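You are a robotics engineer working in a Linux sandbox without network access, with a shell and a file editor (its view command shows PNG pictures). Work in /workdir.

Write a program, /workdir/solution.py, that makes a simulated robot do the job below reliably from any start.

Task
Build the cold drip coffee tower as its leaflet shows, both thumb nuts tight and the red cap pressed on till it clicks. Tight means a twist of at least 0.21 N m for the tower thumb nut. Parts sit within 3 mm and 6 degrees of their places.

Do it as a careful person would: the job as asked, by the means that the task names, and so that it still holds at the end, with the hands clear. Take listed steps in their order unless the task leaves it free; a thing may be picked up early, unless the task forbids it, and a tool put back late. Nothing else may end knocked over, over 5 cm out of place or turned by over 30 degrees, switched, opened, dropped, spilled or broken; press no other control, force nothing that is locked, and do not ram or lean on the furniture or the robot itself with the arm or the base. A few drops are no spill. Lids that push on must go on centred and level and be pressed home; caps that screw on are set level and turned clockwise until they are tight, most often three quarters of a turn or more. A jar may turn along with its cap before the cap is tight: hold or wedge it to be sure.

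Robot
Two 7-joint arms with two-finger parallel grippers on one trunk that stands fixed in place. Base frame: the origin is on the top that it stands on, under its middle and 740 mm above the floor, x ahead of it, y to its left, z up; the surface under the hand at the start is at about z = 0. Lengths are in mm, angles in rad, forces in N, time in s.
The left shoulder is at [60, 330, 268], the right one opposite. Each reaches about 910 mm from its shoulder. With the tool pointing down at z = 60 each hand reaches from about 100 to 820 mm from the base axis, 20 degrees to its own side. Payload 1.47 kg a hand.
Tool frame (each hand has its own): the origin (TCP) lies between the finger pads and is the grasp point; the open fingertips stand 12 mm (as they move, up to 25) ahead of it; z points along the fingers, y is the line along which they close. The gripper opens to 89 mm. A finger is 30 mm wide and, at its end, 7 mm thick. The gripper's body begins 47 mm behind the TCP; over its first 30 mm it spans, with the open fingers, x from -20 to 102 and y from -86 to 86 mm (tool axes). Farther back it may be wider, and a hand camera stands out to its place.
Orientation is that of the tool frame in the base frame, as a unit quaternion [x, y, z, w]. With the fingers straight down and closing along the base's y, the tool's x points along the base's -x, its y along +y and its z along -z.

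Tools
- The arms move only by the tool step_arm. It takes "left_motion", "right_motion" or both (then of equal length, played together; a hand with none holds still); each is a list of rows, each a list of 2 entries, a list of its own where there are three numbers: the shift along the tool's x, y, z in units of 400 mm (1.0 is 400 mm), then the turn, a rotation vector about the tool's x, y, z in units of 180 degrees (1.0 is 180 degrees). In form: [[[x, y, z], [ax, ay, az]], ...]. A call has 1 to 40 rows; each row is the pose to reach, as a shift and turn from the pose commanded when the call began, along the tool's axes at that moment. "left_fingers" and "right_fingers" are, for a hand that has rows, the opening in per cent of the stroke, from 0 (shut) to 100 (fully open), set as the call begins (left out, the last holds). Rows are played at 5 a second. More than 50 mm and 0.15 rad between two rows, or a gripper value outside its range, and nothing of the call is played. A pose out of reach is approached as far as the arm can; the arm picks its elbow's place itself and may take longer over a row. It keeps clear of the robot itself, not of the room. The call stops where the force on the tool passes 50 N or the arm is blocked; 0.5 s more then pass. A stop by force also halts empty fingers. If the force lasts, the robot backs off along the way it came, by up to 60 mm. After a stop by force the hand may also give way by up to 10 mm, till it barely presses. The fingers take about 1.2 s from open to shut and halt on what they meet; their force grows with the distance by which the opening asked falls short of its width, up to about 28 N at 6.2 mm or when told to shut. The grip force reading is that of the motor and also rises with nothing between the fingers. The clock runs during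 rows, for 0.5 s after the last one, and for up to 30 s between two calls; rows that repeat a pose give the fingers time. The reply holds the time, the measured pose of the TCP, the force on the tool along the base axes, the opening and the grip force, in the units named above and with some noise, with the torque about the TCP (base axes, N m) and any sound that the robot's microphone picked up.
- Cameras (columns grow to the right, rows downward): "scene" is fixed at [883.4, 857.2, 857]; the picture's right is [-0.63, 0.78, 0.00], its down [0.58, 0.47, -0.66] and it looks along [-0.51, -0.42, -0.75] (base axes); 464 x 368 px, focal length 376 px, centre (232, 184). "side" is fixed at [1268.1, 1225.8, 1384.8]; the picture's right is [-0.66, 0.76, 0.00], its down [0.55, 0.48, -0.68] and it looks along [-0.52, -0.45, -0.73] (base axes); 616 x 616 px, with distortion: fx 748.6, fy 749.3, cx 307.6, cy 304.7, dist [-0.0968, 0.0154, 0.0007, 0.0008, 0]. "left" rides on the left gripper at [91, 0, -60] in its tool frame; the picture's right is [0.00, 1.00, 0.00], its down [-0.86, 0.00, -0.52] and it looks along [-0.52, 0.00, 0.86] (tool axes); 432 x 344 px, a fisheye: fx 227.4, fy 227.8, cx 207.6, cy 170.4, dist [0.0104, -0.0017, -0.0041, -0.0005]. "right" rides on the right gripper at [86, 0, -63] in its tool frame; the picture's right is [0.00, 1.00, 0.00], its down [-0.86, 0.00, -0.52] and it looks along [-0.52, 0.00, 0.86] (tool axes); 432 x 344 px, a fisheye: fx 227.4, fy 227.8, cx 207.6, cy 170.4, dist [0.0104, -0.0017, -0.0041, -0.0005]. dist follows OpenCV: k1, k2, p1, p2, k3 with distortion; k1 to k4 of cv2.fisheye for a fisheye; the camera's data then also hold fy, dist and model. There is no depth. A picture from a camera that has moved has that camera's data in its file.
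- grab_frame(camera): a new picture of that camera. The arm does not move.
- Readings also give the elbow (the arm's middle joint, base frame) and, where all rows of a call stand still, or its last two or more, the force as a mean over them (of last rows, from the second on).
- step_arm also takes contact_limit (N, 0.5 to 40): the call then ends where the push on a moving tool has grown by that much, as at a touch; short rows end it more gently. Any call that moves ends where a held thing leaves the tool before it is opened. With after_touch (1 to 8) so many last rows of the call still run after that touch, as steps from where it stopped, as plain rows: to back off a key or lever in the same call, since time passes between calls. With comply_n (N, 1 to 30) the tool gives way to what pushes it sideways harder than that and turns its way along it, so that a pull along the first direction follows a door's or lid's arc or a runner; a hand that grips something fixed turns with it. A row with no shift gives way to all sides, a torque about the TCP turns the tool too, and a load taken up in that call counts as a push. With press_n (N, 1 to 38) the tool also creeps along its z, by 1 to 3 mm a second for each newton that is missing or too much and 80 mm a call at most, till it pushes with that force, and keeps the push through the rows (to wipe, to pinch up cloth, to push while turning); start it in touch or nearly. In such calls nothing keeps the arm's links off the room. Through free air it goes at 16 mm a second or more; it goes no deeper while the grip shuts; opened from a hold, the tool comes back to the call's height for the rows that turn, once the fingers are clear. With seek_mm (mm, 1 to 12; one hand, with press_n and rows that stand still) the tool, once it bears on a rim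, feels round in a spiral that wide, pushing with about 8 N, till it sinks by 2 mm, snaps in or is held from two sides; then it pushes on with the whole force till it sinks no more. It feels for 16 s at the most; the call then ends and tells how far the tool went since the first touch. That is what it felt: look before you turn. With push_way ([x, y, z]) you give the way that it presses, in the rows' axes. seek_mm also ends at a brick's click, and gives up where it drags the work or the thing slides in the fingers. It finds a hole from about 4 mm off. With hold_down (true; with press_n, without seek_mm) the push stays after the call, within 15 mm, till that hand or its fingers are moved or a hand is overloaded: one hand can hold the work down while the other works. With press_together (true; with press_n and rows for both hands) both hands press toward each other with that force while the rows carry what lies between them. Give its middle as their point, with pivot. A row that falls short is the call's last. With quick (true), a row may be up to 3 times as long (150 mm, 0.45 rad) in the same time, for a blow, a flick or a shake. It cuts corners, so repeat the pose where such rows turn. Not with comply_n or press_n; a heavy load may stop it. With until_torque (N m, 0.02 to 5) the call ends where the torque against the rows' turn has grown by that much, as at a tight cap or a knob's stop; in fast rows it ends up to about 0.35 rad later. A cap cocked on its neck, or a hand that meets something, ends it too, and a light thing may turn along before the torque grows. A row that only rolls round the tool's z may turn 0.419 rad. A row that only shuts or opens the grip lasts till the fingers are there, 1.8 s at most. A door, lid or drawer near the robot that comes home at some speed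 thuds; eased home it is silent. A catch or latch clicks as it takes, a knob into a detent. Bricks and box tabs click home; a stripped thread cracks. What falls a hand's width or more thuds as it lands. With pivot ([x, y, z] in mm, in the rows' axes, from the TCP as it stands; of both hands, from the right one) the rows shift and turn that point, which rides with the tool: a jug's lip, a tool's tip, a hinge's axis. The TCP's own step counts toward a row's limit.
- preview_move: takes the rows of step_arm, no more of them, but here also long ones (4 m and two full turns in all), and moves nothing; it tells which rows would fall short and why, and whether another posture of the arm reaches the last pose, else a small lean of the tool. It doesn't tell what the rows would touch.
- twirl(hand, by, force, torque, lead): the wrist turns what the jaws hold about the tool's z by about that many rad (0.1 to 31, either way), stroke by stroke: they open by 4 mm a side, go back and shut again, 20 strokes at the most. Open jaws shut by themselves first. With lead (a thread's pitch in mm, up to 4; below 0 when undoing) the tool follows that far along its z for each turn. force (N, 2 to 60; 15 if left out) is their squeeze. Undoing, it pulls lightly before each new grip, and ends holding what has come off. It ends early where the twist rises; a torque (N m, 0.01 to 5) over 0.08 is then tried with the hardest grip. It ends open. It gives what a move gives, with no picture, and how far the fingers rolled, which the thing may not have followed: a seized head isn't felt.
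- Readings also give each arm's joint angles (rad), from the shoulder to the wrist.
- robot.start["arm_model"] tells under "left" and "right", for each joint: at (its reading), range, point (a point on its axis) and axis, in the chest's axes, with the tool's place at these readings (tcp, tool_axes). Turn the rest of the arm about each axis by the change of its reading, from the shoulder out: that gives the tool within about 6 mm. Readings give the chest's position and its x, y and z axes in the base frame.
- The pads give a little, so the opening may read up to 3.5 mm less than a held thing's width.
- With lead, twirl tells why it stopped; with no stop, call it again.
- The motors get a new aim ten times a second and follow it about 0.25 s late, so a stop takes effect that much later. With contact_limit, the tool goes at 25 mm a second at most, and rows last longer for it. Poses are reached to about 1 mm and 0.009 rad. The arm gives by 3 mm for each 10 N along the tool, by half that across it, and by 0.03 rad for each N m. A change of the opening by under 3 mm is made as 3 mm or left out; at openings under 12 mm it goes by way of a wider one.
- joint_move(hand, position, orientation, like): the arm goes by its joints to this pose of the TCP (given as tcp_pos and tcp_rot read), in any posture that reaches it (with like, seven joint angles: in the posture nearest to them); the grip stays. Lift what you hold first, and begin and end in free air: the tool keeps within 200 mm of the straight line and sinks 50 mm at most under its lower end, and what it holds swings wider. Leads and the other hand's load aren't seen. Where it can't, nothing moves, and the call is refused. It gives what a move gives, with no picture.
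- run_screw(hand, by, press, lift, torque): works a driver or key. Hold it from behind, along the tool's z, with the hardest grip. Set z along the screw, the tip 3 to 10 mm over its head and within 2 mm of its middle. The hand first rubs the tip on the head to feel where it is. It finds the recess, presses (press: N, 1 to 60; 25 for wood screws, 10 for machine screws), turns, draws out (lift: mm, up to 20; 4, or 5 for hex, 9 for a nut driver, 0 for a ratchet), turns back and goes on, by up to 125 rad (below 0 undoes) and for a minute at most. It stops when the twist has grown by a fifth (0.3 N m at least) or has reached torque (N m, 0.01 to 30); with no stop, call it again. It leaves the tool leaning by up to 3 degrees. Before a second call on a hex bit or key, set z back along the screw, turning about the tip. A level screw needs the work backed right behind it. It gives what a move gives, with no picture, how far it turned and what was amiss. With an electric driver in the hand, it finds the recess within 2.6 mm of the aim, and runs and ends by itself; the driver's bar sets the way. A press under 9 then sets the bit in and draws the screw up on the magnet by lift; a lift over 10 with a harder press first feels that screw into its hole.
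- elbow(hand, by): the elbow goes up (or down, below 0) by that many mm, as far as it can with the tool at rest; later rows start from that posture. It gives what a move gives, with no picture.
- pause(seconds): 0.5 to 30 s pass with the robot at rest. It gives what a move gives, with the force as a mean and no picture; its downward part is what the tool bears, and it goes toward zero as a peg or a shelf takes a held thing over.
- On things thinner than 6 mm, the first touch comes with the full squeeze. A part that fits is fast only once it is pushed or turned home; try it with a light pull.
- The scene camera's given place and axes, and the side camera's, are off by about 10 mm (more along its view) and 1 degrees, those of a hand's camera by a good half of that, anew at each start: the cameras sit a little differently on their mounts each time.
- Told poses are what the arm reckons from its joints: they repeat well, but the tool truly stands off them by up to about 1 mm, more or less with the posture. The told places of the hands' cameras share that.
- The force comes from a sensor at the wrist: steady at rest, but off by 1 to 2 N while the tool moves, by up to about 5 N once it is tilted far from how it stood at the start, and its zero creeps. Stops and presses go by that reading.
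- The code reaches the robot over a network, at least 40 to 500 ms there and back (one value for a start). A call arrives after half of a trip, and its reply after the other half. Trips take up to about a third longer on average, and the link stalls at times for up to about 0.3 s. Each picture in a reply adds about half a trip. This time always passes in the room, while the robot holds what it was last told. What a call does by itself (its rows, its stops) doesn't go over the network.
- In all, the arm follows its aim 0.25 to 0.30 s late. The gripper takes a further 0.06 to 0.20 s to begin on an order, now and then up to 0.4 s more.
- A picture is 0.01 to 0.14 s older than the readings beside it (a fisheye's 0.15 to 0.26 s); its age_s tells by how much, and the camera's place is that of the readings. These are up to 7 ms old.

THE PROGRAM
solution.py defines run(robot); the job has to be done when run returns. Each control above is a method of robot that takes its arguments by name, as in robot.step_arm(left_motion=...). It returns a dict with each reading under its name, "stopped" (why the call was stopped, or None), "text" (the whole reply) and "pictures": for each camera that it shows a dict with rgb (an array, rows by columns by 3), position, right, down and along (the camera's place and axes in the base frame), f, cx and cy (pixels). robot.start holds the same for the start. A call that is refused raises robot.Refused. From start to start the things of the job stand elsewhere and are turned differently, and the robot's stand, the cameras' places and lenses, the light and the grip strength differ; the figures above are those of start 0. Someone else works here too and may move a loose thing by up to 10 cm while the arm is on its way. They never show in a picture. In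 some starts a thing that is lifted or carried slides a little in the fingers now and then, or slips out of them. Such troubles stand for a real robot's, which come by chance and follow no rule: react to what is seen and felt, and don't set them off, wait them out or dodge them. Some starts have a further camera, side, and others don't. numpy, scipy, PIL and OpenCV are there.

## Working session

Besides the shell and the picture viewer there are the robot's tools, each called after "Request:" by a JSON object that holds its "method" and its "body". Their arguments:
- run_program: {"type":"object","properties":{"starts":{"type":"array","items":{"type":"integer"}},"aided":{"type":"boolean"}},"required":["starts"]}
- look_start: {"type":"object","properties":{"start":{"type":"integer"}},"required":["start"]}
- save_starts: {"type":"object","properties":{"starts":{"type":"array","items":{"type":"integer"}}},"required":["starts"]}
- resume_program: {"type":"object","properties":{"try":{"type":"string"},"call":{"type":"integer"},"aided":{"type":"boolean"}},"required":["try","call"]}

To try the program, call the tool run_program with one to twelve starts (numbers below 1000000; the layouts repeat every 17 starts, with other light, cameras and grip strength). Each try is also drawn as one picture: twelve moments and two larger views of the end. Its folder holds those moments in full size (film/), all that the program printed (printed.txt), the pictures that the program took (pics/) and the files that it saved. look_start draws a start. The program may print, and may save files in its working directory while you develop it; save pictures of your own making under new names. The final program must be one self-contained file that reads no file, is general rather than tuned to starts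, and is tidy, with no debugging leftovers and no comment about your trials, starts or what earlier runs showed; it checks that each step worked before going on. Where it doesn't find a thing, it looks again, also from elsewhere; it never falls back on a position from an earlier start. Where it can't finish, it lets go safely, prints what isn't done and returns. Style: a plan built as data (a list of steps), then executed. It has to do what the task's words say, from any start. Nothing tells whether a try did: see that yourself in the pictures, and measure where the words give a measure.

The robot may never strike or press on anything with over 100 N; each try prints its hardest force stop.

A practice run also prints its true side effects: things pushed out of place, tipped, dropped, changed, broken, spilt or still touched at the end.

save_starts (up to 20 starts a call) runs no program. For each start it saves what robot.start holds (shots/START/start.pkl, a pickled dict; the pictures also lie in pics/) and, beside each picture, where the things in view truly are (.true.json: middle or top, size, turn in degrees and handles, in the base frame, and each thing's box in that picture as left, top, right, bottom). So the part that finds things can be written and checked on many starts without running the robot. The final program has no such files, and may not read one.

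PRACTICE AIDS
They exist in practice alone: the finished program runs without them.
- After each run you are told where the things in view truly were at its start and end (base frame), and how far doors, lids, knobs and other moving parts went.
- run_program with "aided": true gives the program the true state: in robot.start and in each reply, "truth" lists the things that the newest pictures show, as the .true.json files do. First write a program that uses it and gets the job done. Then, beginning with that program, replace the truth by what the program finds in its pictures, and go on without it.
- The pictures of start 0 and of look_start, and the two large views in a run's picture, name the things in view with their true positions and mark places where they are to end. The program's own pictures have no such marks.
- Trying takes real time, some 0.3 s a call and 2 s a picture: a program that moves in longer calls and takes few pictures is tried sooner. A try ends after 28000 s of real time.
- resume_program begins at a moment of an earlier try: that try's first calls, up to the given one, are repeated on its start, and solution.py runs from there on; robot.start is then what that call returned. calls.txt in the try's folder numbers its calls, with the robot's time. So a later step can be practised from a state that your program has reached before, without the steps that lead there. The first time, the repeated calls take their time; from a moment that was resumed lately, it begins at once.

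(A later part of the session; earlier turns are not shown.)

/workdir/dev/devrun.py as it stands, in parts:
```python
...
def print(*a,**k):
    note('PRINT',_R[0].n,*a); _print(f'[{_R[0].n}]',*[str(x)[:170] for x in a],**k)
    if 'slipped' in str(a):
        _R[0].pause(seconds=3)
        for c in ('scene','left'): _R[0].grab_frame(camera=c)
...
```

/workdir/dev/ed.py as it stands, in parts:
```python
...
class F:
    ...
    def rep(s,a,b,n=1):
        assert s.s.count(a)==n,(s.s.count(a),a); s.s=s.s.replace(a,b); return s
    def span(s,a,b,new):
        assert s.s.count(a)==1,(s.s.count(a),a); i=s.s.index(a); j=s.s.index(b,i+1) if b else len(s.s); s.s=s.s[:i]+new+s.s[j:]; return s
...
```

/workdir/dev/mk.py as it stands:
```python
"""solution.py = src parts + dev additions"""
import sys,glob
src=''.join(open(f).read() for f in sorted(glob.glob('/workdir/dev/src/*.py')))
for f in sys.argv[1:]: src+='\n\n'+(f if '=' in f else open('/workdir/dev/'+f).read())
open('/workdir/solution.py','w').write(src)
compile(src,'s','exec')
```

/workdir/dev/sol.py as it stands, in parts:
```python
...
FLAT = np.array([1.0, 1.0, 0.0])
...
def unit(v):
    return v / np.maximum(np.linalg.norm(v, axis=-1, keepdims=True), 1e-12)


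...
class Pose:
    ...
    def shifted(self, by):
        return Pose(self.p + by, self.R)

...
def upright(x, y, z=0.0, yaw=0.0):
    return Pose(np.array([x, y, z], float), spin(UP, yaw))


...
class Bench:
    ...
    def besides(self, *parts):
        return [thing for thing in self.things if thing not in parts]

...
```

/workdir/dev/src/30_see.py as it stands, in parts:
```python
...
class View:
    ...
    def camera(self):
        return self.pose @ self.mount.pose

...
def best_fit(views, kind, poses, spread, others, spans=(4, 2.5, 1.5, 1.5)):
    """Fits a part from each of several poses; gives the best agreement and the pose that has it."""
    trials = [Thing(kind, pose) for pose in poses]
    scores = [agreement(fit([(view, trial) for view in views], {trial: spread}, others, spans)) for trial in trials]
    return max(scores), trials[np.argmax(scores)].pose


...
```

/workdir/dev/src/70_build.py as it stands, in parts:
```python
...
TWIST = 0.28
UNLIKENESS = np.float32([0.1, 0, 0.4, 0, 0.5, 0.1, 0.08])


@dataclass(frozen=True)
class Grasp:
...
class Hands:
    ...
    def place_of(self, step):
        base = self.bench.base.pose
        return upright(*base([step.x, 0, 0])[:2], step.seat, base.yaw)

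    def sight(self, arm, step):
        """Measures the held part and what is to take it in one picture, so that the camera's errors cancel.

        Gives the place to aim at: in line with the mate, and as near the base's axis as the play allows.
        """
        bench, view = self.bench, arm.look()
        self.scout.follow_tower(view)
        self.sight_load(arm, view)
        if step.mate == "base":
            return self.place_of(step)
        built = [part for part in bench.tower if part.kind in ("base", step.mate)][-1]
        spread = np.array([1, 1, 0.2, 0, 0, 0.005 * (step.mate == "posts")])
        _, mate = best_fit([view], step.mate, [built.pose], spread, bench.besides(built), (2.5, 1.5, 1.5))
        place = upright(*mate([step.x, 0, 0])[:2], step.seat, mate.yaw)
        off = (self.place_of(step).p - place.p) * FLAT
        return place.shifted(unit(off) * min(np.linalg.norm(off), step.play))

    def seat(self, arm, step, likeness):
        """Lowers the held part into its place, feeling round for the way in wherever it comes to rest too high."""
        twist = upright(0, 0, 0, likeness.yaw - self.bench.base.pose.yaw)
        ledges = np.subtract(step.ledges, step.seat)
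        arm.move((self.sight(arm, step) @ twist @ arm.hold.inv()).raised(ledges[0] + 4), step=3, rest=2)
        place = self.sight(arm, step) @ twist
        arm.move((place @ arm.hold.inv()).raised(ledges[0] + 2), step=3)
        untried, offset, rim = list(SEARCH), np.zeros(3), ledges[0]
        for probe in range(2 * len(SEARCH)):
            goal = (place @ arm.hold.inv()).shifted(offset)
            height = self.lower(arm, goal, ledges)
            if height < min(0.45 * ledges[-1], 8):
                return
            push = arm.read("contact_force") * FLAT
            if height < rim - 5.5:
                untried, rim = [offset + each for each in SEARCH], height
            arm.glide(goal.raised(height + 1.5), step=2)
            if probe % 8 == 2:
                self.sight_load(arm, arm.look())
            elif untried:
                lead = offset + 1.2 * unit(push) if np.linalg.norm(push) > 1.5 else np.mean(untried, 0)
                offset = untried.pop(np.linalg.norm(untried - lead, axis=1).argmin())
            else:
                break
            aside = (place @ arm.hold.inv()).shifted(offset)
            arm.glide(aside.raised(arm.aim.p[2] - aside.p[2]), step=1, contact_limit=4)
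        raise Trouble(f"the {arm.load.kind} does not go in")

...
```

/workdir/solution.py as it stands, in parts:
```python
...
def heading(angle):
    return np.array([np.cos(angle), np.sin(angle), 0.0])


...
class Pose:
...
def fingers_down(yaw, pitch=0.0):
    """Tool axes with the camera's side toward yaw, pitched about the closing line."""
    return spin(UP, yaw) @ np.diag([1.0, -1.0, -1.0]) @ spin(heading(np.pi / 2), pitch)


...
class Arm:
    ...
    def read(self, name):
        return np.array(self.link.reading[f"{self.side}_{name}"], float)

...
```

```bash
cd /workdir/dev; cat offs.py offs2.py offs3.py; cat par.sh; cat ed.py
```

```text
"""final offsets of the tower's parts from the base's axis, in the axes of the tool that set them"""
from viz import *
import collections
KEY={'carafe':'carafe','cup':'cup','sieve':'sieve','spreader':'spreader','jar':'water jar','valve':'drip valve','lid':'lid','cap':'cap'}
out=collections.defaultdict(list)
for pre in sys.argv[1:]:
  for path in sorted(glob.glob(f'/workdir/runs/{pre}*_start*/log.pkl')):
    log=load_log(path); notes=open(path.replace('log.pkl','notes.txt')).read().split('\n')
    if 'is built' not in '\n'.join(notes[-3:]): continue
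    ins=[(int(l.split()[0]),l.split()[2]) for l in notes if ' inspect ' in l]
    row=[]
    for k,kind in ins:
        r=log[k][2]; T=r['truth']; h=log[k][1]['camera']; tool=tool_of([x for n,kw,x in log[:k] if 'left_tcp_pos' in x][-1],h)
        if kind not in KEY and kind!='shelf': continue
        base=[np.array(t['centre'],float) for t in T if t['name'].endswith('base')]
        if not base: continue
        base=base[0]; pick=lambda name:sorted([np.array(t['centre'],float) for t in T if t['name'].endswith(name) and np.linalg.norm((t['centre']-base)[:2])<8],key=lambda p:-p[2])
        P=pick(KEY.get(kind,'shelf'))
        if not P: continue
        ax=unit(tool.R[:,0]*FLAT); d=(P[0]-base)*FLAT; out[kind].append((d@ax,d@np.cross(UP,ax),np.linalg.norm(d),np.degrees(np.arcsin(tool.R[2,0]))))
for k,v in out.items():
    v=np.array(v); print(k,len(v),'mean along/across',v[:,:2].mean(0),'sd',v[:,:2].std(0),'max',v[:,2].max().round(1),'n>2.5',(v[:,2]>2.5).sum(),'pitches',collections.Counter((np.round(v[:,3]/14)*14).astype(int).tolist()))
from viz import *
import collections,re
KEY={'carafe':'carafe','cup':'cup','sieve':'sieve','spreader':'spreader','jar':'water jar','valve':'drip valve','lid':'lid','cap':'cap','shelf':'shelf','sleeve':'sleeve','nut':'nut'}
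out=collections.defaultdict(list); vec=lambda s:np.array(s.split(),float)
for pre in sys.argv[1:]:
  for path in sorted(glob.glob(f'/workdir/runs/{pre}*_start*/log.pkl')):
    log=load_log(path); txt=open(path.replace('log.pkl','notes.txt')).read()
    for blk in txt.split('== ')[1:]:
        w=blk.split('\n')[0].split()
        if w[2]!='set': continue
        kind=w[4]; L=blk.split('\n'); i=[k for k,l in enumerate(L) if ' sight place' in l]; j=[l for l in L if ' inspect ' in l]
        if not i or not j or 'no truth' in L[i[-1]]+L[i[-1]-1]+j[-1]: continue
        k=int(L[i[-1]].split()[0]); h=log[k][1]['camera']; tool=tool_of([x for n,kw,x in log[:k] if 'left_tcp_pos' in x][-1],h)
        ax=unit(tool.R[:,0]*FLAT); R=np.array([ax,np.cross(UP,ax),UP])
        pb,be=(vec(s) for s in re.findall(r'\[(.*?)\]',L[i[-1]])); hold,le=(vec(s) for s in re.findall(r'\[(.*?)\]',L[i[-1]-1]))
        st,ie=(vec(s) for s in re.findall(r'\[(.*?)\]',j[-1])); n=sum(' lower ' in l for l in L)
        out[kind].append(np.r_[(R@le),(R@be),(R@pb)[:2],(R@(pb+be-le))[:2],(R@ie),n,hold[0]])
print('kind n | load err | base err | place-base | predicted | inspect err | lowers, hold x')
for k,v in out.items():
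    v=np.array(v); v=v[np.abs(v[:,:13]).max(1)<5]; m=v.mean(0); print(f'{k:9}',len(v),m[:3],m[3:6],m[6:8],m[8:10],'sd',v[:,8:10].std(0),m[10:13],m[13:])
"""where the way in was found, from the first aim, in tool axes"""
from viz import *
import collections
out=collections.defaultdict(list)
for pre in sys.argv[1:]:
  for path in sorted(glob.glob(f'/workdir/runs/{pre}*_start*/log.pkl')):
    log=load_log(path); txt=open(path.replace('log.pkl','notes.txt')).read()
    for blk in txt.split('== ')[1:]:
        w=blk.split('\n')[0].split(); K=[int(l.split()[0]) for l in blk.split('\n') if ' lower ' in l]
        if w[2]!='set' or 'PRINT' in blk or not K: continue
        h='left' if 'left_motion' in log[K[0]][1] else 'right'; a,b=(tool_of(log[k][2],h) for k in (K[0],K[-1]))
        ax=unit(a.R[:,0]*FLAT); d=b.p-a.p; out[w[4]].append((len(K),d@ax,d@np.cross(UP,ax)))
for k,v in out.items():
    v=np.array(v); m=v[v[:,0]>1]; print(k,len(v),'searched',len(m),'mean',m[:,1:].mean(0) if len(m) else '',[f'{n:.0f}:({x:.1f},{y:.1f})' for n,x,y in m])
#!/bin/bash
# par.sh script args... : splits the args over two processes
export OMP_NUM_THREADS=1 OPENBLAS_NUM_THREADS=1 OPENCV_FOR_THREADS_NUM=1
s=$1; shift; a=("$@"); [ ${#a[@]} = 0 ] && a=($(seq 0 16)); h=$(( (${#a[@]}+1)/2 ))
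python $s ${a[@]:0:h} > /tmp/o1.txt 2>&1 &
[ ${#a[@]} -gt 1 ] && python $s ${a[@]:h} > /tmp/o2.txt 2>&1 || : ; wait; cat /tmp/o1.txt; [ ${#a[@]} -gt 1 ] && cat /tmp/o2.txt
"""tiny edit helpers"""
class F:
    def __init__(s,name): s.p=f'/workdir/dev/src/{name}.py'; s.s=open(s.p).read()
    def rep(s,a,b,n=1):
        assert s.s.count(a)==n,(s.s.count(a),a); s.s=s.s.replace(a,b); return s
    def span(s,a,b,new):
        assert s.s.count(a)==1,(s.s.count(a),a); i=s.s.index(a); j=s.s.index(b,i+1) if b else len(s.s); s.s=s.s[:i]+new+s.s[j:]; return s
    def __enter__(s): return s
    def __exit__(s,t,*a):
        if t is None: open(s.p,'w').write(s.s)
```

```bash
cd /workdir/dev; python offs.py 031 030 029 2>&1 | tail -15; python offs2.py 031 030 029 2>&1 | tail -15; python offs3.py 031 030 029 2>&1 | tail -15 | cut -c1-400
```

```text
carafe 26 mean along/across [0.45 0.26] sd [0.66 0.75] max 2.2 n>2.5 0 pitches Counter({0: 23, 28: 3})
shelf 52 mean along/across [ 0.02 -0.15] sd [0.42 0.45] max 1.4 n>2.5 0 pitches Counter({0: 52})
cup 26 mean along/across [0.88 0.02] sd [0.58 0.68] max 2.2 n>2.5 0 pitches Counter({0: 26})
sieve 26 mean along/across [ 0.92 -0.14] sd [0.71 0.64] max 2.2 n>2.5 0 pitches Counter({0: 26})
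spreader 26 mean along/across [0.05 0.03] sd [0.94 0.61] max 2.2 n>2.5 0 pitches Counter({0: 25, 14: 1})
jar 26 mean along/across [0.69 0.14] sd [0.5  0.54] max 1.4 n>2.5 0 pitches Counter({0: 26})
valve 26 mean along/across [ 0.96 -0.14] sd [0.78 0.58] max 2.2 n>2.5 0 pitches Counter({0: 23, 14: 2, -14: 1})
lid 26 mean along/across [-0.32 -0.11] sd [0.65 0.76] max 2.2 n>2.5 0 pitches Counter({0: 23, 14: 2, -14: 1})
cap 52 mean along/across [0.31 0.08] sd [0.77 0.62] max 2.2 n>2.5 0 pitches Counter({0: 51, 14: 1})
kind n | load err | base err | place-base | predicted | inspect err | lowers, hold x
carafe    30 [ 0.03 -0.03  0.89] [0.81 0.05 0.63] [0. 0.] [0.78 0.07] sd [0.57 0.67] [ 0.21 -0.08  0.69] [ 1.5  -1.65]
shelf     56 [0.57 0.08 1.32] [ 0.52 -0.11  0.05] [ 0.17 -0.14] [ 0.12 -0.32] sd [0.5  0.51] [0.62 0.01 0.79] [1.04 0.6 ]
cup       30 [-0.04  0.    0.57] [0.68 0.03 0.36] [-0.01 -0.  ] [0.71 0.02] sd [0.46 0.44] [0.07 0.04 0.42] [ 1.03 -0.04]
sieve     27 [-0.13 -0.02 -0.07] [0.71 0.   0.1 ] [-0.12 -0.12] [ 0.71 -0.09] sd [0.52 0.58] [ 0.34  0.05 -0.29] [ 1.   -0.16]
spreader  27 [ 0.4  -0.05  0.83] [0.59 0.01 0.29] [-0.27 -0.01] [-0.08  0.06] sd [0.73 0.58] [0.45 0.   0.76] [ 1.   -0.21]
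sleeve    54 [-0.03  0.05  0.01] [0.64 0.26 0.03] [ 0.   -0.04] [0.67 0.17] sd [0.52 0.53] [0.44 0.03 0.15] [ 1.31 -1.4 ]
nut       52 [-0.06  0.03  0.23] [0.58 0.33 0.39] [ 0.03 -0.04] [0.66 0.26] sd [0.61 0.57] [0.82 0.09 1.01] [ 2.21 -0.12]
jar       26 [ 0.12 -0.05  0.63] [0.74 0.14 0.05] [-0.02 -0.02] [0.61 0.17] sd [0.46 0.42] [ 0.06 -0.06  0.21] [1.   0.25]
valve     26 [-0.27  0.09  0.01] [ 0.74  0.12 -0.12] [-0.05 -0.03] [ 0.96 -0.01] sd [0.57 0.42] [-0.14  0.22 -0.22] [ 1.   -0.85]
lid       26 [ 0.62 -0.12  0.78] [ 0.65 -0.28 -0.01] [-0.25  0.02] [-0.21 -0.13] sd [0.59 0.45] [ 0.83 -0.2   0.33] [ 1.   -0.03]
cap       26 [0.09 0.1  0.04] [ 0.57  0.04 -0.06] [ 0.02 -0.01] [ 0.5  -0.07] sd [0.74 0.51] [0.41 0.03 0.27] [ 1.15 -0.31]
carafe 25 searched 10 mean [-0.64  0.17] ['2:(-0.3,0.6)', '2:(-1.1,0.2)', '2:(-1.2,0.8)', '2:(-0.3,0.9)', '2:(-0.3,0.7)', '2:(0.3,-0.7)', '2:(-0.9,-0.8)', '2:(-1.1,1.0)', '2:(-0.4,-0.9)', '2:(-1.2,-0.2)']
shelf 53 searched 2 mean [-0.41  0.85] ['2:(0.1,1.2)', '2:(-0.9,0.5)']
cup 28 searched 1 mean [-1.28 -1.42] ['2:(-1.3,-1.4)']
sieve 27 searched 0 mean  []
spreader 26 searched 0 mean  []
sleeve 52 searched 10 mean [-0.45  0.11] ['4:(-0.2,-0.6)', '2:(-0.4,0.8)', '2:(0.2,-0.5)', '5:(-0.6,0.9)', '2:(-0.3,0.2)', '2:(-0.1,0.2)', '2:(-0.2,0.7)', '2:(-1.6,-0.2)', '4:(-0.9,0.1)', '2:(-0.4,-0.4)']
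nut 49 searched 18 mean [-0.93 -0.25] ['2:(-0.5,0.2)', '2:(-0.9,0.2)', '11:(-0.7,-2.4)', '2:(-0.7,-0.8)', '2:(-1.2,0.3)', '11:(-1.1,-1.1)', '13:(-1.6,-1.8)', '2:(-0.4,-0.7)', '5:(-0.8,0.2)', '2:(-1.0,0.3)', '2:(-1.3,-1.6)', '2:(-0.6,-0.3)', '2:(-0.5,-0.5)', '2:(-0.6,-0.4)', '7:(-0.6,1.4)', '2:(-1.0,1.1)', '9:(-2.6,1.4)', '2:(-0.7,-0.1)']
jar 26 searched 0 mean  []
valve 24 searched 0 mean  []
lid 26 searched 0 mean  []
cap 26 searched 3 mean [ 0.1  -0.09] ['2:(0.5,-0.9)', '3:(0.1,1.2)', '2:(-0.2,-0.5)']
```

```bash
cd /workdir/dev; cp -r src old/src_034; cat > /tmp/e.py <<'EOF'
from ed import F
with F('70_build') as f:
    f.rep('''UNLIKENESS = np.float32([0.1, 0, 0.4, 0, 0.5, 0.1, 0.08])
''','''UNLIKENESS = np.float32([0.1, 0, 0.4, 0, 0.5, 0.1, 0.08])
# Beside one of these in the fingers, its place looks so much nearer to the hand's camera than it is.
SEEN_NEARER = dict.fromkeys(["carafe", "cup", "sieve", "sleeve", "nut", "jar", "valve"], 0.65)
''')
    f.span('''        if step.mate == "base":
            return self.place_of(step)
''','''    def seat(self''','''        place = self.place_of(step)
        if step.mate != "base":
            built = [part for part in bench.tower if part.kind in ("base", step.mate)][-1]
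            spread = np.array([1, 1, 0.2, 0, 0, 0.005 * (step.mate == "posts")])
            _, mate = best_fit([view], step.mate, [built.pose], spread, bench.besides(built), (2.5, 1.5, 1.5))
            in_line = upright(*mate([step.x, 0, 0])[:2], step.seat, mate.yaw)
            off = (place.p - in_line.p) * FLAT
            place = in_line.shifted(unit(off) * min(np.linalg.norm(off), step.play))
        return place.shifted(SEEN_NEARER.get(step.kind, 0) * unit((place.p - view.camera.p) * FLAT))

''')
EOF
PYTHONPATH=. python /tmp/e.py; grep -n "camera" src/30_see.py | head -20; sed -n '/def sight(self/,/def seat/p' src/70_build.py
```

```text
15:    """How a camera sits on its hand, as told and as found, and the colour that it gives the table top."""
27:    """A picture; pose is that of the hand that carries the camera, and opening that of its fingers."""
38:    def camera(self):
42:        x, y, z = np.moveaxis(self.camera.inv()(points), -1, 0)
63:        eye = self.camera.p
128:    eye = thing.pose.inv()(view.camera.p)
153:                  ((e.thing, e.thing.pose, 1), (e.view.mount, e.view.camera, -1), (e.view, e.view.pose, -1)) if key in slots]
167:    """Moves things (and camera mounts) until their edges lie on those of the pictures; pairs are (view, thing)."""
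193:    points, along, numbers, _ = edge_points(FINGER_EDGES, view.camera.p, 0.5)
209:def place_camera(views):
210:    """Finds roughly how a camera sits on its hand, from where it shows the open fingers."""
224:    """Refines a camera's mount and the things' places together, from the open fingers and from several sides."""
230:                 if np.linalg.norm(thing.pose.p - view.camera.p) < 750]
    def sight(self, arm, step):
        """Measures the held part and what is to take it in one picture, so that the camera's errors cancel.

        Gives the place to aim at: in line with the mate, and as near the base's axis as the play allows.
        """
        bench, view = self.bench, arm.look()
        self.scout.follow_tower(view)
        self.sight_load(arm, view)
        place = self.place_of(step)
        if step.mate != "base":
            built = [part for part in bench.tower if part.kind in ("base", step.mate)][-1]
            spread = np.array([1, 1, 0.2, 0, 0, 0.005 * (step.mate == "posts")])
            _, mate = best_fit([view], step.mate, [built.pose], spread, bench.besides(built), (2.5, 1.5, 1.5))
            in_line = upright(*mate([step.x, 0, 0])[:2], step.seat, mate.yaw)
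            off = (place.p - in_line.p) * FLAT
            place = in_line.shifted(unit(off) * min(np.linalg.norm(off), step.play))
        return place.shifted(SEEN_NEARER.get(step.kind, 0) * unit((place.p - view.camera.p) * FLAT))

    def seat(self, arm, step, likeness):
```

```bash
cd /workdir/dev; cat src/50_arm.py; cat src/55_bench.py
```

```text
# ---------------------------------------------------------------- the arms

class Link:
    """The robot's controls, its latest readings and what it has heard."""

    def __init__(self, robot):
        self.robot, self.reading, self.heard = robot, robot.start, ""

    def call(self, control, **arguments):
        try:
            reply = getattr(self.robot, control)(**arguments)
        except self.robot.Refused as refusal:
            raise Refusal(f"{control} was refused: {refusal}") from refusal
        if "left_tcp_pos" in reply:
            self.reading = reply
        self.heard += str(reply.get("heard", ""))
        return reply

    @property
    def clicked(self):
        return "snap" in self.heard or "click" in self.heard


class Arm:
    """One arm. aim: the tool's commanded pose. load: the part that it holds. hold: that part's pose in tool axes."""

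    def __init__(self, link, side):
        start = link.robot.start
        self.link, self.side = link, side
        self.mount = Mount(*[self.tool.inv() @ told_pose(start["pictures"][side])] * 2)
        self.chain = Chain(start["arm_model"][side], Pose(np.array(start["chest position"], float)))
        self.aim, self.rest, self.before = self.tool, self.q, self.q
        self.load, self.hold, self.width, self.rest_tilt = None, None, 0.0, 0.0
        self.views, self.still = [], True
        self.shunned = []

    def read(self, name):
        return np.array(self.link.reading[f"{self.side}_{name}"], float)

    @property
    def q(self):
        return self.read("joint angles")

    @property
    def tool(self):
        return Pose(self.read("tcp_pos"), Rotation.from_quat(self.read("tcp_rot")).as_matrix())

    @property
    def opening(self):
        return float(self.read("opening"))

    @property
    def holding(self):
        return self.opening > 0.4 * self.width

    def grip(self, part):
        """Notes that the fingers have shut on a part."""
        self.load, self.hold, self.width = part, self.tool.inv() @ part.pose, self.opening
        self.rest_tilt = part.pose.tilt * (part.pose.tilt > 0.5)

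    def reach(self, point):
        return np.linalg.norm((point - self.chain.shoulder)[..., :2], axis=-1)

    def bearing(self, point):
        return angle_about(UP, heading(0), point - self.chain.shoulder)

    def shuns(self, postures):
        """Which of the postures are like one in which a move has failed."""
        return np.any([np.zeros(len(postures))] + [self.chain.apart(postures, bad) < 50 for bad in self.shunned], 0)

    def hand(self):
        """Balls of the hand and of what it holds, in tool axes."""
        return laden_balls(self.opening, self.load, self.hold) if self.load else hand_balls(self.opening)

    def order(self, control, aim, **arguments):
        """Gives a control that takes the tool to a new aim; tells why it stopped short, or None."""
        self.before = self.q
        reply = self.link.call(control, **arguments)
        stopped = reply["stopped"] or next((f"blocked, {line}" for line in reply if "leant on" in line), None)
        self.aim = self.tool if stopped or np.linalg.norm(self.tool.p - aim.p) > 3 else aim
        self.still = False
        if self.load:
            self.load.pose = self.tool @ self.hold
            if stopped and "left the tool" in stopped:
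                self.width = np.inf
            if not self.holding:
                raise Slip(f"the {self.load.kind} slipped out of the fingers")
            if abs(self.opening - self.width) > 2.2:
                self.width = self.opening
                raise Trouble(f"the {self.load.kind} has slid in the fingers")
        return stopped

    def glide_through(self, poses, opening=None, **options):
        """Moves the tool through poses, five a second; tells why it stopped short, or None."""
        start, shift = self.aim, poses[-1].p - self.aim.p
        ways = [start.inv() @ pose for pose in poses]
        options[f"{self.side}_motion"] = [[list(way.p / 400), list(turn_of(way.R) / np.pi)] for way in ways]
        if opening is not None:
            options[f"{self.side}_fingers"] = float(np.clip(100 * opening / WIDEST, 0, 100))
        stopped = self.order("step_arm", poses[-1], **options)
        if stopped and "row's line" in stopped:
            self.aim = start.toward(poses[-1], (self.tool.p - start.p) @ shift / max(shift @ shift, 1e-6))
        return stopped

    def glide(self, goal, step=30.0, rest=0, **options):
        """Moves the tool along a straight line and rests there for some rows."""
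        step = max(step, np.linalg.norm(goal.p - self.aim.p) / (38 - rest))
        stopped = self.glide_through(stepped([self.aim, goal], step) + [goal] * rest, **options)
        self.still = rest > 0 and not stopped
        return stopped

    def expect(self, goal, stopped):
        if stopped or np.linalg.norm(self.tool.p - goal.p) > 6:
            self.shunned.append(self.q)
            if "blocked" in (stopped or ""):
                back = self.before - self.q
                self.take_posture(self.q + back * 0.2 / max(np.abs(back).max(), 0.2))
            raise Trouble(f"the {self.side} hand did not get where it was sent ({stopped or 'out of reach'})")

    def move(self, goal, **options):
        """A glide that is to meet nothing."""
        self.expect(goal, self.glide(goal, **options))

    def tour(self, poses):
        """Goes through poses, which are to meet nothing."""
        for first in range(0, len(poses), 22):
            rows = poses[first:first + 22]
            self.expect(rows[-1], self.glide_through(rows))

    def fingers(self, opening):
        self.glide(self.aim, opening=opening, rest=2 + int(abs(opening - self.opening) / 14))

    def take_posture(self, q):
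        """Goes to a posture nearby by the joints or, if that is refused, through the tool's poses on the way."""
        pose = self.chain.pose(q)
        try:
            return self.order("joint_move", pose, hand=self.side, position=list(pose.p), like=list(q),
                              orientation=list(Rotation.from_matrix(pose.R).as_quat()))
        except Refusal:
            poses = [self.chain.pose(each) for each in np.linspace(self.q, q, 7)[1:]]
            return self.glide_through(stepped([self.aim] + poses, 35))

    def swing(self, way):
        """Follows waypoints of joint angles in short legs; tells whether the arm kept to them."""
        for a, b in zip(way, way[1:]):
            legs = int(np.abs(b - a) @ JOINT_COST / 1.2) + 1
            for q in np.linspace(a, b, legs + 1)[1:]:
                self.expect(self.chain.pose(q), self.take_posture(q))
                if self.chain.apart(self.q, q) > 30:
                    return False
        return not way or abs(self.q[0] - way[-1][0]) < 0.35

    def look(self):
        """A picture, once the hand has been still for long enough."""
        if not self.still:
            self.link.call("pause", seconds=0.5)
            self.still = True
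        picture = self.link.call("grab_frame", camera=self.side)["pictures"][self.side]
        return View(picture, self.mount, self.tool, self.opening)


# ---------------------------------------------------------------- the bench: where things are and how a hand gets there

LOOSE_TOP = 92.0
WALL_TRIM = 35.0
CARRY_STEP = 16.0
TRUNK = [block(0, 0, 0, 60, 55), block(-35, 0, 60, 135, 10, (70, 45))] + [
    block(22 - 0.245 * z, 0, z, z, skin=32) for z in range(140, 1000, 30)]
UNSEEN_ROOM = [block(1280, 0, 0, 280, half=(1000, 3000)), block(-1190, 0, 0, 2000, half=(1000, 3000))]


def level(height):
    return [block(0, 0, -100, height, half=(3000, 3000))]


def headroom(poses, hand, blocks):
    """How far a hand has to rise from each pose to be free to travel over blocks that stand on the table."""
    rises = np.full(len(poses), 315.0)
    for less in (160, 80, 40, 20, 10, 5):
        free = hand_gaps([pose.raised(dz - less) for pose, dz in zip(poses, rises)], hand, blocks) > TRAVEL_MARGIN + 2
        rises -= less * free
    return rises


def awkwardness(swivels):
    """A posture is easiest with the wrist in the arm's plane, and nearly as easy with the wrist turned right over."""
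    return np.minimum(0.5 * np.abs(swivels), 0.3 + 0.5 * (np.pi - np.abs(swivels)))


@dataclass(frozen=True)
class Approach:
    """A way straight down to a goal of the tool, from one posture to another."""
    cost: float
    goal: Pose
    top: np.ndarray
    bottom: np.ndarray


class Bench:
    """What stands on the table, and the two arms, of which one works while the other rests."""

    def __init__(self, robot):
        self.link = Link(robot)
        self.arms = [Arm(self.link, side) for side in HANDS]
        self.top, self.room = None, UNSEEN_ROOM
        self.loose, self.tower, self.furniture = [], [], []
        self.missing = BOLD_PARTS + FINE_PARTS
        self.cramped = False    # whether narrower ways have to do

    @property
    def things(self):
        return self.tower + self.loose + self.furniture

    @property
    def base(self):
        return self.tower[0]

    def other(self, arm):
        return self.arms[arm is self.arms[0]]

    def handiest(self, point):
        """The arms, the one for which a point is neither near nor far first."""
        return sorted(self.arms, key=lambda arm: abs(arm.reach(point) - 420))

    def floor_space(self, points):
        """How far points of the table top are from its edges and from the robot's feet."""
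        feet = [TRUNK[0]] + [block(*arm.chain.shoulder[:2], 0, 25, 66) for arm in self.arms]
        tall = np.array([self.top, *feet]) + 1e4 * (np.eye(11)[8] - np.eye(11)[7])
        room = distances(points, tall)
        return np.minimum(-room[..., 0], room[..., 1:].min(-1))

    def bears(self, thing):
        return self.floor_space(spot_under(thing)) > 5

    def besides(self, *parts):
        return [thing for thing in self.things if thing not in parts]

    def clutter(self, without=()):
        return [each for thing in self.besides(*without) for each in thing_blocks(thing)]

    def blocks(self, arm, without=()):
        """All that an arm is to keep clear of, but for the table."""
        other = self.other(arm)
        x, y, z = other.chain.shoulder
        links, hand = other.chain.balls(other.rest[None], hand_balls(WIDEST))
        blocks = TRUNK + self.room + [block(x, y, 0, z, 64)] + self.clutter([arm.load, *without])
        return blocks + ball_blocks(links[0], 15) + ball_blocks(hand[0][hand[0, :, 3] > 6], 25)

    def air(self, arm, hand):
        """The space in which an arm travels fast: over the height of the loose parts, wherever these may be."""
        return Space(arm.chain, hand, self.blocks(arm) + level(LOOSE_TOP))

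    def rise(self, arm):
        dz, = headroom([arm.aim], arm.hand(), self.clutter([arm.load]) + level(LOOSE_TOP))
        if dz:
            arm.glide(arm.aim.raised(dz), step=CARRY_STEP if arm.load else 30)

    def make_way(self, arm):
        """Takes the other arm to its place of rest."""
        other = self.other(arm)
        if other.chain.apart(other.q, other.rest) > 20:
            self.swing(other, other.rest)

    def travel(self, arm, q):
        self.make_way(arm)
        self.swing(arm, q)

    def swing(self, arm, q):
        self.rise(arm)
        air = self.air(arm, arm.hand())
        arm.shunned.append(q)
        for _ in range(3):
            way = air.path(arm.q, q)
            if way is None:
                break
            if arm.swing(way):
                arm.shunned.pop()
                return
        raise Trouble(f"there is no free path for the {arm.side} arm")

    def posture(self, arm, pose):
        """The easiest free posture for a pose in free air, or None."""
        postures, swivels = arm.chain.solve(pose)
        if not len(postures):
            return None
        free = self.air(arm, arm.hand()).spare(postures) > 3
        costs = 2 * awkwardness(swivels) + 0.3 * np.abs(postures - arm.q) @ JOINT_COST + 0.1 / (arm.chain.slack(postures) + 0.1)
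        return postures[free][costs[free].argmin()] if free.any() else None

    def park(self, arm):
        """Picks the arm's place of rest, as far out to its own side as there is room, and takes it there."""
        outward = np.sign(arm.chain.shoulder[1])
        for bearing in outward * np.arange(1.0, -0.1, -0.2):
            spot = arm.chain.shoulder + 380 * heading(bearing) + 200 * UP
            q = self.posture(arm, Pose(spot, fingers_down(bearing)))
            if q is not None:
                self.swing(arm, q)
                break
        arm.rest = arm.q

    def approaches(self, arm, goals, bare, laden, part):
        """Ways to come straight down from free air to one of the goals (tool poses), the best first.

        bare: the hand's balls near the goal, where it may touch the part. laden: those with what it carries.
        """
        chain, blocks, air = arm.chain, self.blocks(arm, [part]), self.air(arm, laden)
        numbers = [k for k, gap in enumerate(hand_gaps(goals, bare, level(0)))
                   if gap > 1 and len(chain.solve(goals[k].raised(30))[0])]
        if not numbers:
            return []
        options, (least_gap, least_spare) = [], (0.5, -10) if self.cramped else (2, -4)
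        rooms = headroom([goals[k] for k in numbers], laden, self.clutter([arm.load]) + level(LOOSE_TOP))
        for number, dz in zip(numbers, rooms):
            gap = hand_gaps([goals[number].raised(z) for z in np.arange(0, dz + 12, 12)], bare, blocks).min()
            tops, swivels = chain.solve(goals[number].raised(dz))
            if gap > least_gap and len(tops):
                options += [(q, number, dz, 8 / gap + awkwardness(swivel))
                            for q, swivel, spare in zip(tops, swivels, air.spare(tops)) if spare > least_spare]
        if not options:
            return []
        tops, numbers, rises, costs = (np.array(column) for column in zip(*options))
        places, axes = (np.array([getattr(goals[k], name) for k in numbers]) for name in "pR")
        near, q, fine, checked = Space(chain, bare, blocks + level(0), close=True), tops, ~arm.shuns(tops), [tops]
        for share in np.linspace(1, 0, 7)[1:]:
            q, there = chain.pursue(q, places + np.outer(share * (rises + 4) - 4, UP), axes)
            fine &= there & ~arm.shuns(q)
            checked.append(q)
        spare, slack = (np.min([measure(each) for each in checked[::3]], 0) for measure in (near.spare, chain.slack))
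        costs += 0.15 / (np.maximum(slack, 0) + 0.06) + 6 / np.maximum(spare + 7, 1)
        fine &= (spare > least_spare) & (slack > 0.02)
        return [Approach(costs[k], goals[numbers[k]], tops[k], q[k]) for k in np.argsort(costs) if fine[k]]

    def roll_room(self, arm, q, goal, hand, part):
        """How far a hand can roll back and forth about a goal at a part, from a posture."""
        blocks, rooms = self.blocks(arm, [part]), []
        for side in (-1, 1):
            poses = [goal @ upright(0, 0, 0, side * angle) for angle in np.arange(8) * 0.2]
            reached = len(Space(arm.chain, hand, blocks, close=True).track(q, poses))
            rooms.append(0.2 * max(np.cumprod(hand_gaps(poses, hand, blocks) > 2)[:reached].sum() - 1, 0))
        return rooms

    def lanes(self, arm, first, last, hand, part):
        """Runs of tool poses that carry a part between two postures: short, low and far from the table's edge first."""
        start, end = arm.chain.pose(first), arm.chain.pose(last)
        sweep = wrap(arm.bearing(end.p) - arm.bearing(start.p))
        rolled = sweep + last[6] - first[6]
        twist = rolled + wrap(angle_about(UP, start.R[:, 1], end.R[:, 1]) - rolled)
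        untwisted = Pose(end.p, spin(UP, -twist) @ end.R)
        unknown = level(LOOSE_TOP if self.missing else 16)
        shares = np.linspace(0, 1, 8 + int(np.linalg.norm(end.p - start.p) / 25))
        found = []
        for bulge in (0, -70, -140, 70, 150):
            reaches = np.interp(shares, [0, 1], [arm.reach(start.p), arm.reach(end.p)]) + bulge * np.sin(np.pi * shares)
            poses = [Pose(arm.chain.shoulder * FLAT + reach * heading(arm.bearing(start.p) + share * sweep),
                          spin(UP, share * twist) @ start.toward(untwisted, share).R) for share, reach in zip(shares, reaches)]
            heights = headroom([pose.raised(60) for pose in poses], hand, self.clutter([part]) + unknown) + 60
            heights[[0, -1]] = np.maximum(heights[[0, -1]], [start.p[2], end.p[2]])
            heights = np.max([heights, np.r_[heights[1:], 0], np.r_[0, heights[:-1]]], 0)
            heights = np.minimum(np.maximum.accumulate(heights), np.maximum.accumulate(heights[::-1])[::-1])
            places = np.array([pose.p for pose in poses])
            length = 100 + np.linalg.norm(np.diff(places, axis=0), axis=1).sum()
            risk = length * np.mean(heights + 3 * np.maximum(150 - self.floor_space(places), 0))
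            found.append((risk, [pose.raised(z) for pose, z in zip(poses, heights)]))
        return [stepped([start, *poses, end], CARRY_STEP) for _, poses in sorted(found, key=lambda lane: lane[0])]

    def haul(self, arm, first, last, drop, hand, part, leeway=LEEWAY):
        """How to carry a part between two postures: tool poses, postures that swivel the elbow, more poses; or None.

        Any other posture will do for the last one if the tool can go down by drop from there.
        """
        space = Space(arm.chain, hand, self.blocks(arm, [part]) + level(0), close=True)
        space.leeway = max(leeway, 1 - space.spare(first)[0])
        fixtures, end = self.blocks(arm, self.things), arm.chain.pose(last)
        descent = stepped([end, end.raised(-drop)], 30)
        for poses in self.lanes(arm, first, last, hand, part):
            if hand_gaps(poses, hand, fixtures).min() < 3:
                continue
            out = space.track(first, poses + descent)
            if len(out) == len(poses + descent) and not arm.shuns(out[len(poses):]).any():
                return poses, [], []
            out, back = out[:len(poses)], space.track(last, poses[::-1])[::-1]
            skipped = len(poses) - len(back)
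            meetings = sorted(range(skipped, len(out)), key=lambda k: np.abs(out[k] - back[k - skipped]) @ JOINT_COST)
            for k in meetings[:12:4]:
                swivel = space.swivel(out[k], back[k - skipped], poses[k])
                if swivel:
                    return poses[:k + 1], swivel, poses[k + 1:]
        return None
```

```bash
cd /workdir/dev; time ./par.sh fake3.py 2 3 2>&1 | tail -12; cd /workdir; python dev/mk.py; md5sum solution.py; python -c "import ast;ast.parse(open('solution.py').read())"; diff solution.py runs/034_start301/solution.py
```

```text
    return getattr(self, step.action)(step)
           ~~~~~~~~~~~~~~~~~~~~~~~~~~^^^^^^
  File "/workdir/dev/sol.py", line 2158, in set
    hands.seat(arm, step, errand.place)
    ~~~~~~~~~~^^^^^^^^^^^^^^^^^^^^^^^^^
  File "/workdir/dev/sol.py", line 2007, in seat
    arm.move((self.sight(arm, step) @ twist @ arm.hold.inv()).raised(ledges[0] + 4), step=3, rest=2)
              ~~~~~~~~~~^^^^^^^^^^^
  File "/workdir/dev/sol.py", line 2001, in sight
    return place.shifted(SEEN_NEARER.get(step.kind, 0) * unit((place.p - view.camera.p) * FLAT))
                                                                         ^^^^^^^^^^^
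AttributeError: 'NoneType' object has no attribute 'camera'
0e54b388ffd7de4805d67c5b0cedd6bc  solution.py
1677,1678d1676
< # Beside one of these in the fingers, its place looks so much nearer to the hand's camera than it is.
< SEEN_NEARER = dict.fromkeys(["carafe", "cup", "sieve", "sleeve", "nut", "jar", "valve"], 0.65)
1993,2001c1991,1998
<         place = self.place_of(step)
<         if step.mate != "base":
<             built = [part for part in bench.tower if part.kind in ("base", step.mate)][-1]
<             spread = np.array([1, 1, 0.2, 0, 0, 0.005 * (step.mate == "posts")])
<             _, mate = best_fit([view], step.mate, [built.pose], spread, bench.besides(built), (2.5, 1.5, 1.5))
<             in_line = upright(*mate([step.x, 0, 0])[:2], step.seat, mate.yaw)
<             off = (place.p - in_line.p) * FLAT
<             place = in_line.shifted(unit(off) * min(np.linalg.norm(off), step.play))
<         return place.shifted(SEEN_NEARER.get(step.kind, 0) * unit((place.p - view.camera.p) * FLAT))
---
>         if step.mate == "base":
>             return self.place_of(step)
>         built = [part for part in bench.tower if part.kind in ("base", step.mate)][-1]
>         spread = np.array([1, 1, 0.2, 0, 0, 0.005 * (step.mate == "posts")])
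>         _, mate = best_fit([view], step.mate, [built.pose], spread, bench.besides(built), (2.5, 1.5, 1.5))
>         place = upright(*mate([step.x, 0, 0])[:2], step.seat, mate.yaw)
>         off = (self.place_of(step).p - place.p) * FLAT
>         return place.shifted(unit(off) * min(np.linalg.norm(off), step.play))
real	0m2.772s
user	0m4.846s
sys	0m0.324s
```

```bash
cd /workdir/dev; cat > /tmp/e.py <<'EOF'
from ed import F
with F('70_build') as f:
    f.rep("place.shifted(SEEN_NEARER.get(step.kind, 0) * unit((place.p - view.camera.p) * FLAT))","place.shifted(-SEEN_NEARER.get(step.kind, 0) * heading(arm.aim.yaw))")
EOF
PYTHONPATH=. python /tmp/e.py; cd /workdir; python dev/mk.py; cd dev; time ./par.sh fake3.py 2 3 2>&1 | tail -12; cd /workdir; md5sum solution.py; python - <<'EOF'
import importlib.util,sys,numpy as np
sp=importlib.util.spec_from_file_location('s','solution.py'); s=importlib.util.module_from_spec(sp); sys.modules['s']=s; sp.loader.exec_module(s)
for yaw,p in ((0.3,0),(2.5,0.5),(-1,-0.5)):
    P=s.Pose(np.zeros(3),s.fingers_down(yaw,p)); print(s.heading(P.yaw), s.unit(P([91,0,-60])*s.FLAT))
EOF
```

```text
ok 2 [303. 313.] | 745s odd 0 cpu 32
ok 3 [274. 323.] | 799s odd 0 cpu 34
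3c2ed645a348950c2c04c0fef2b63046  solution.py
[0.95533649 0.29552021 0.        ] [0.95533649 0.29552021 0.        ]
[-0.80114362  0.59847214  0.        ] [-0.80114362  0.59847214  0.        ]
[ 0.54030231 -0.84147098  0.        ] [ 0.54030231 -0.84147098  0.        ]
real	0m35.083s
user	1m5.588s
sys	0m1.602s
```

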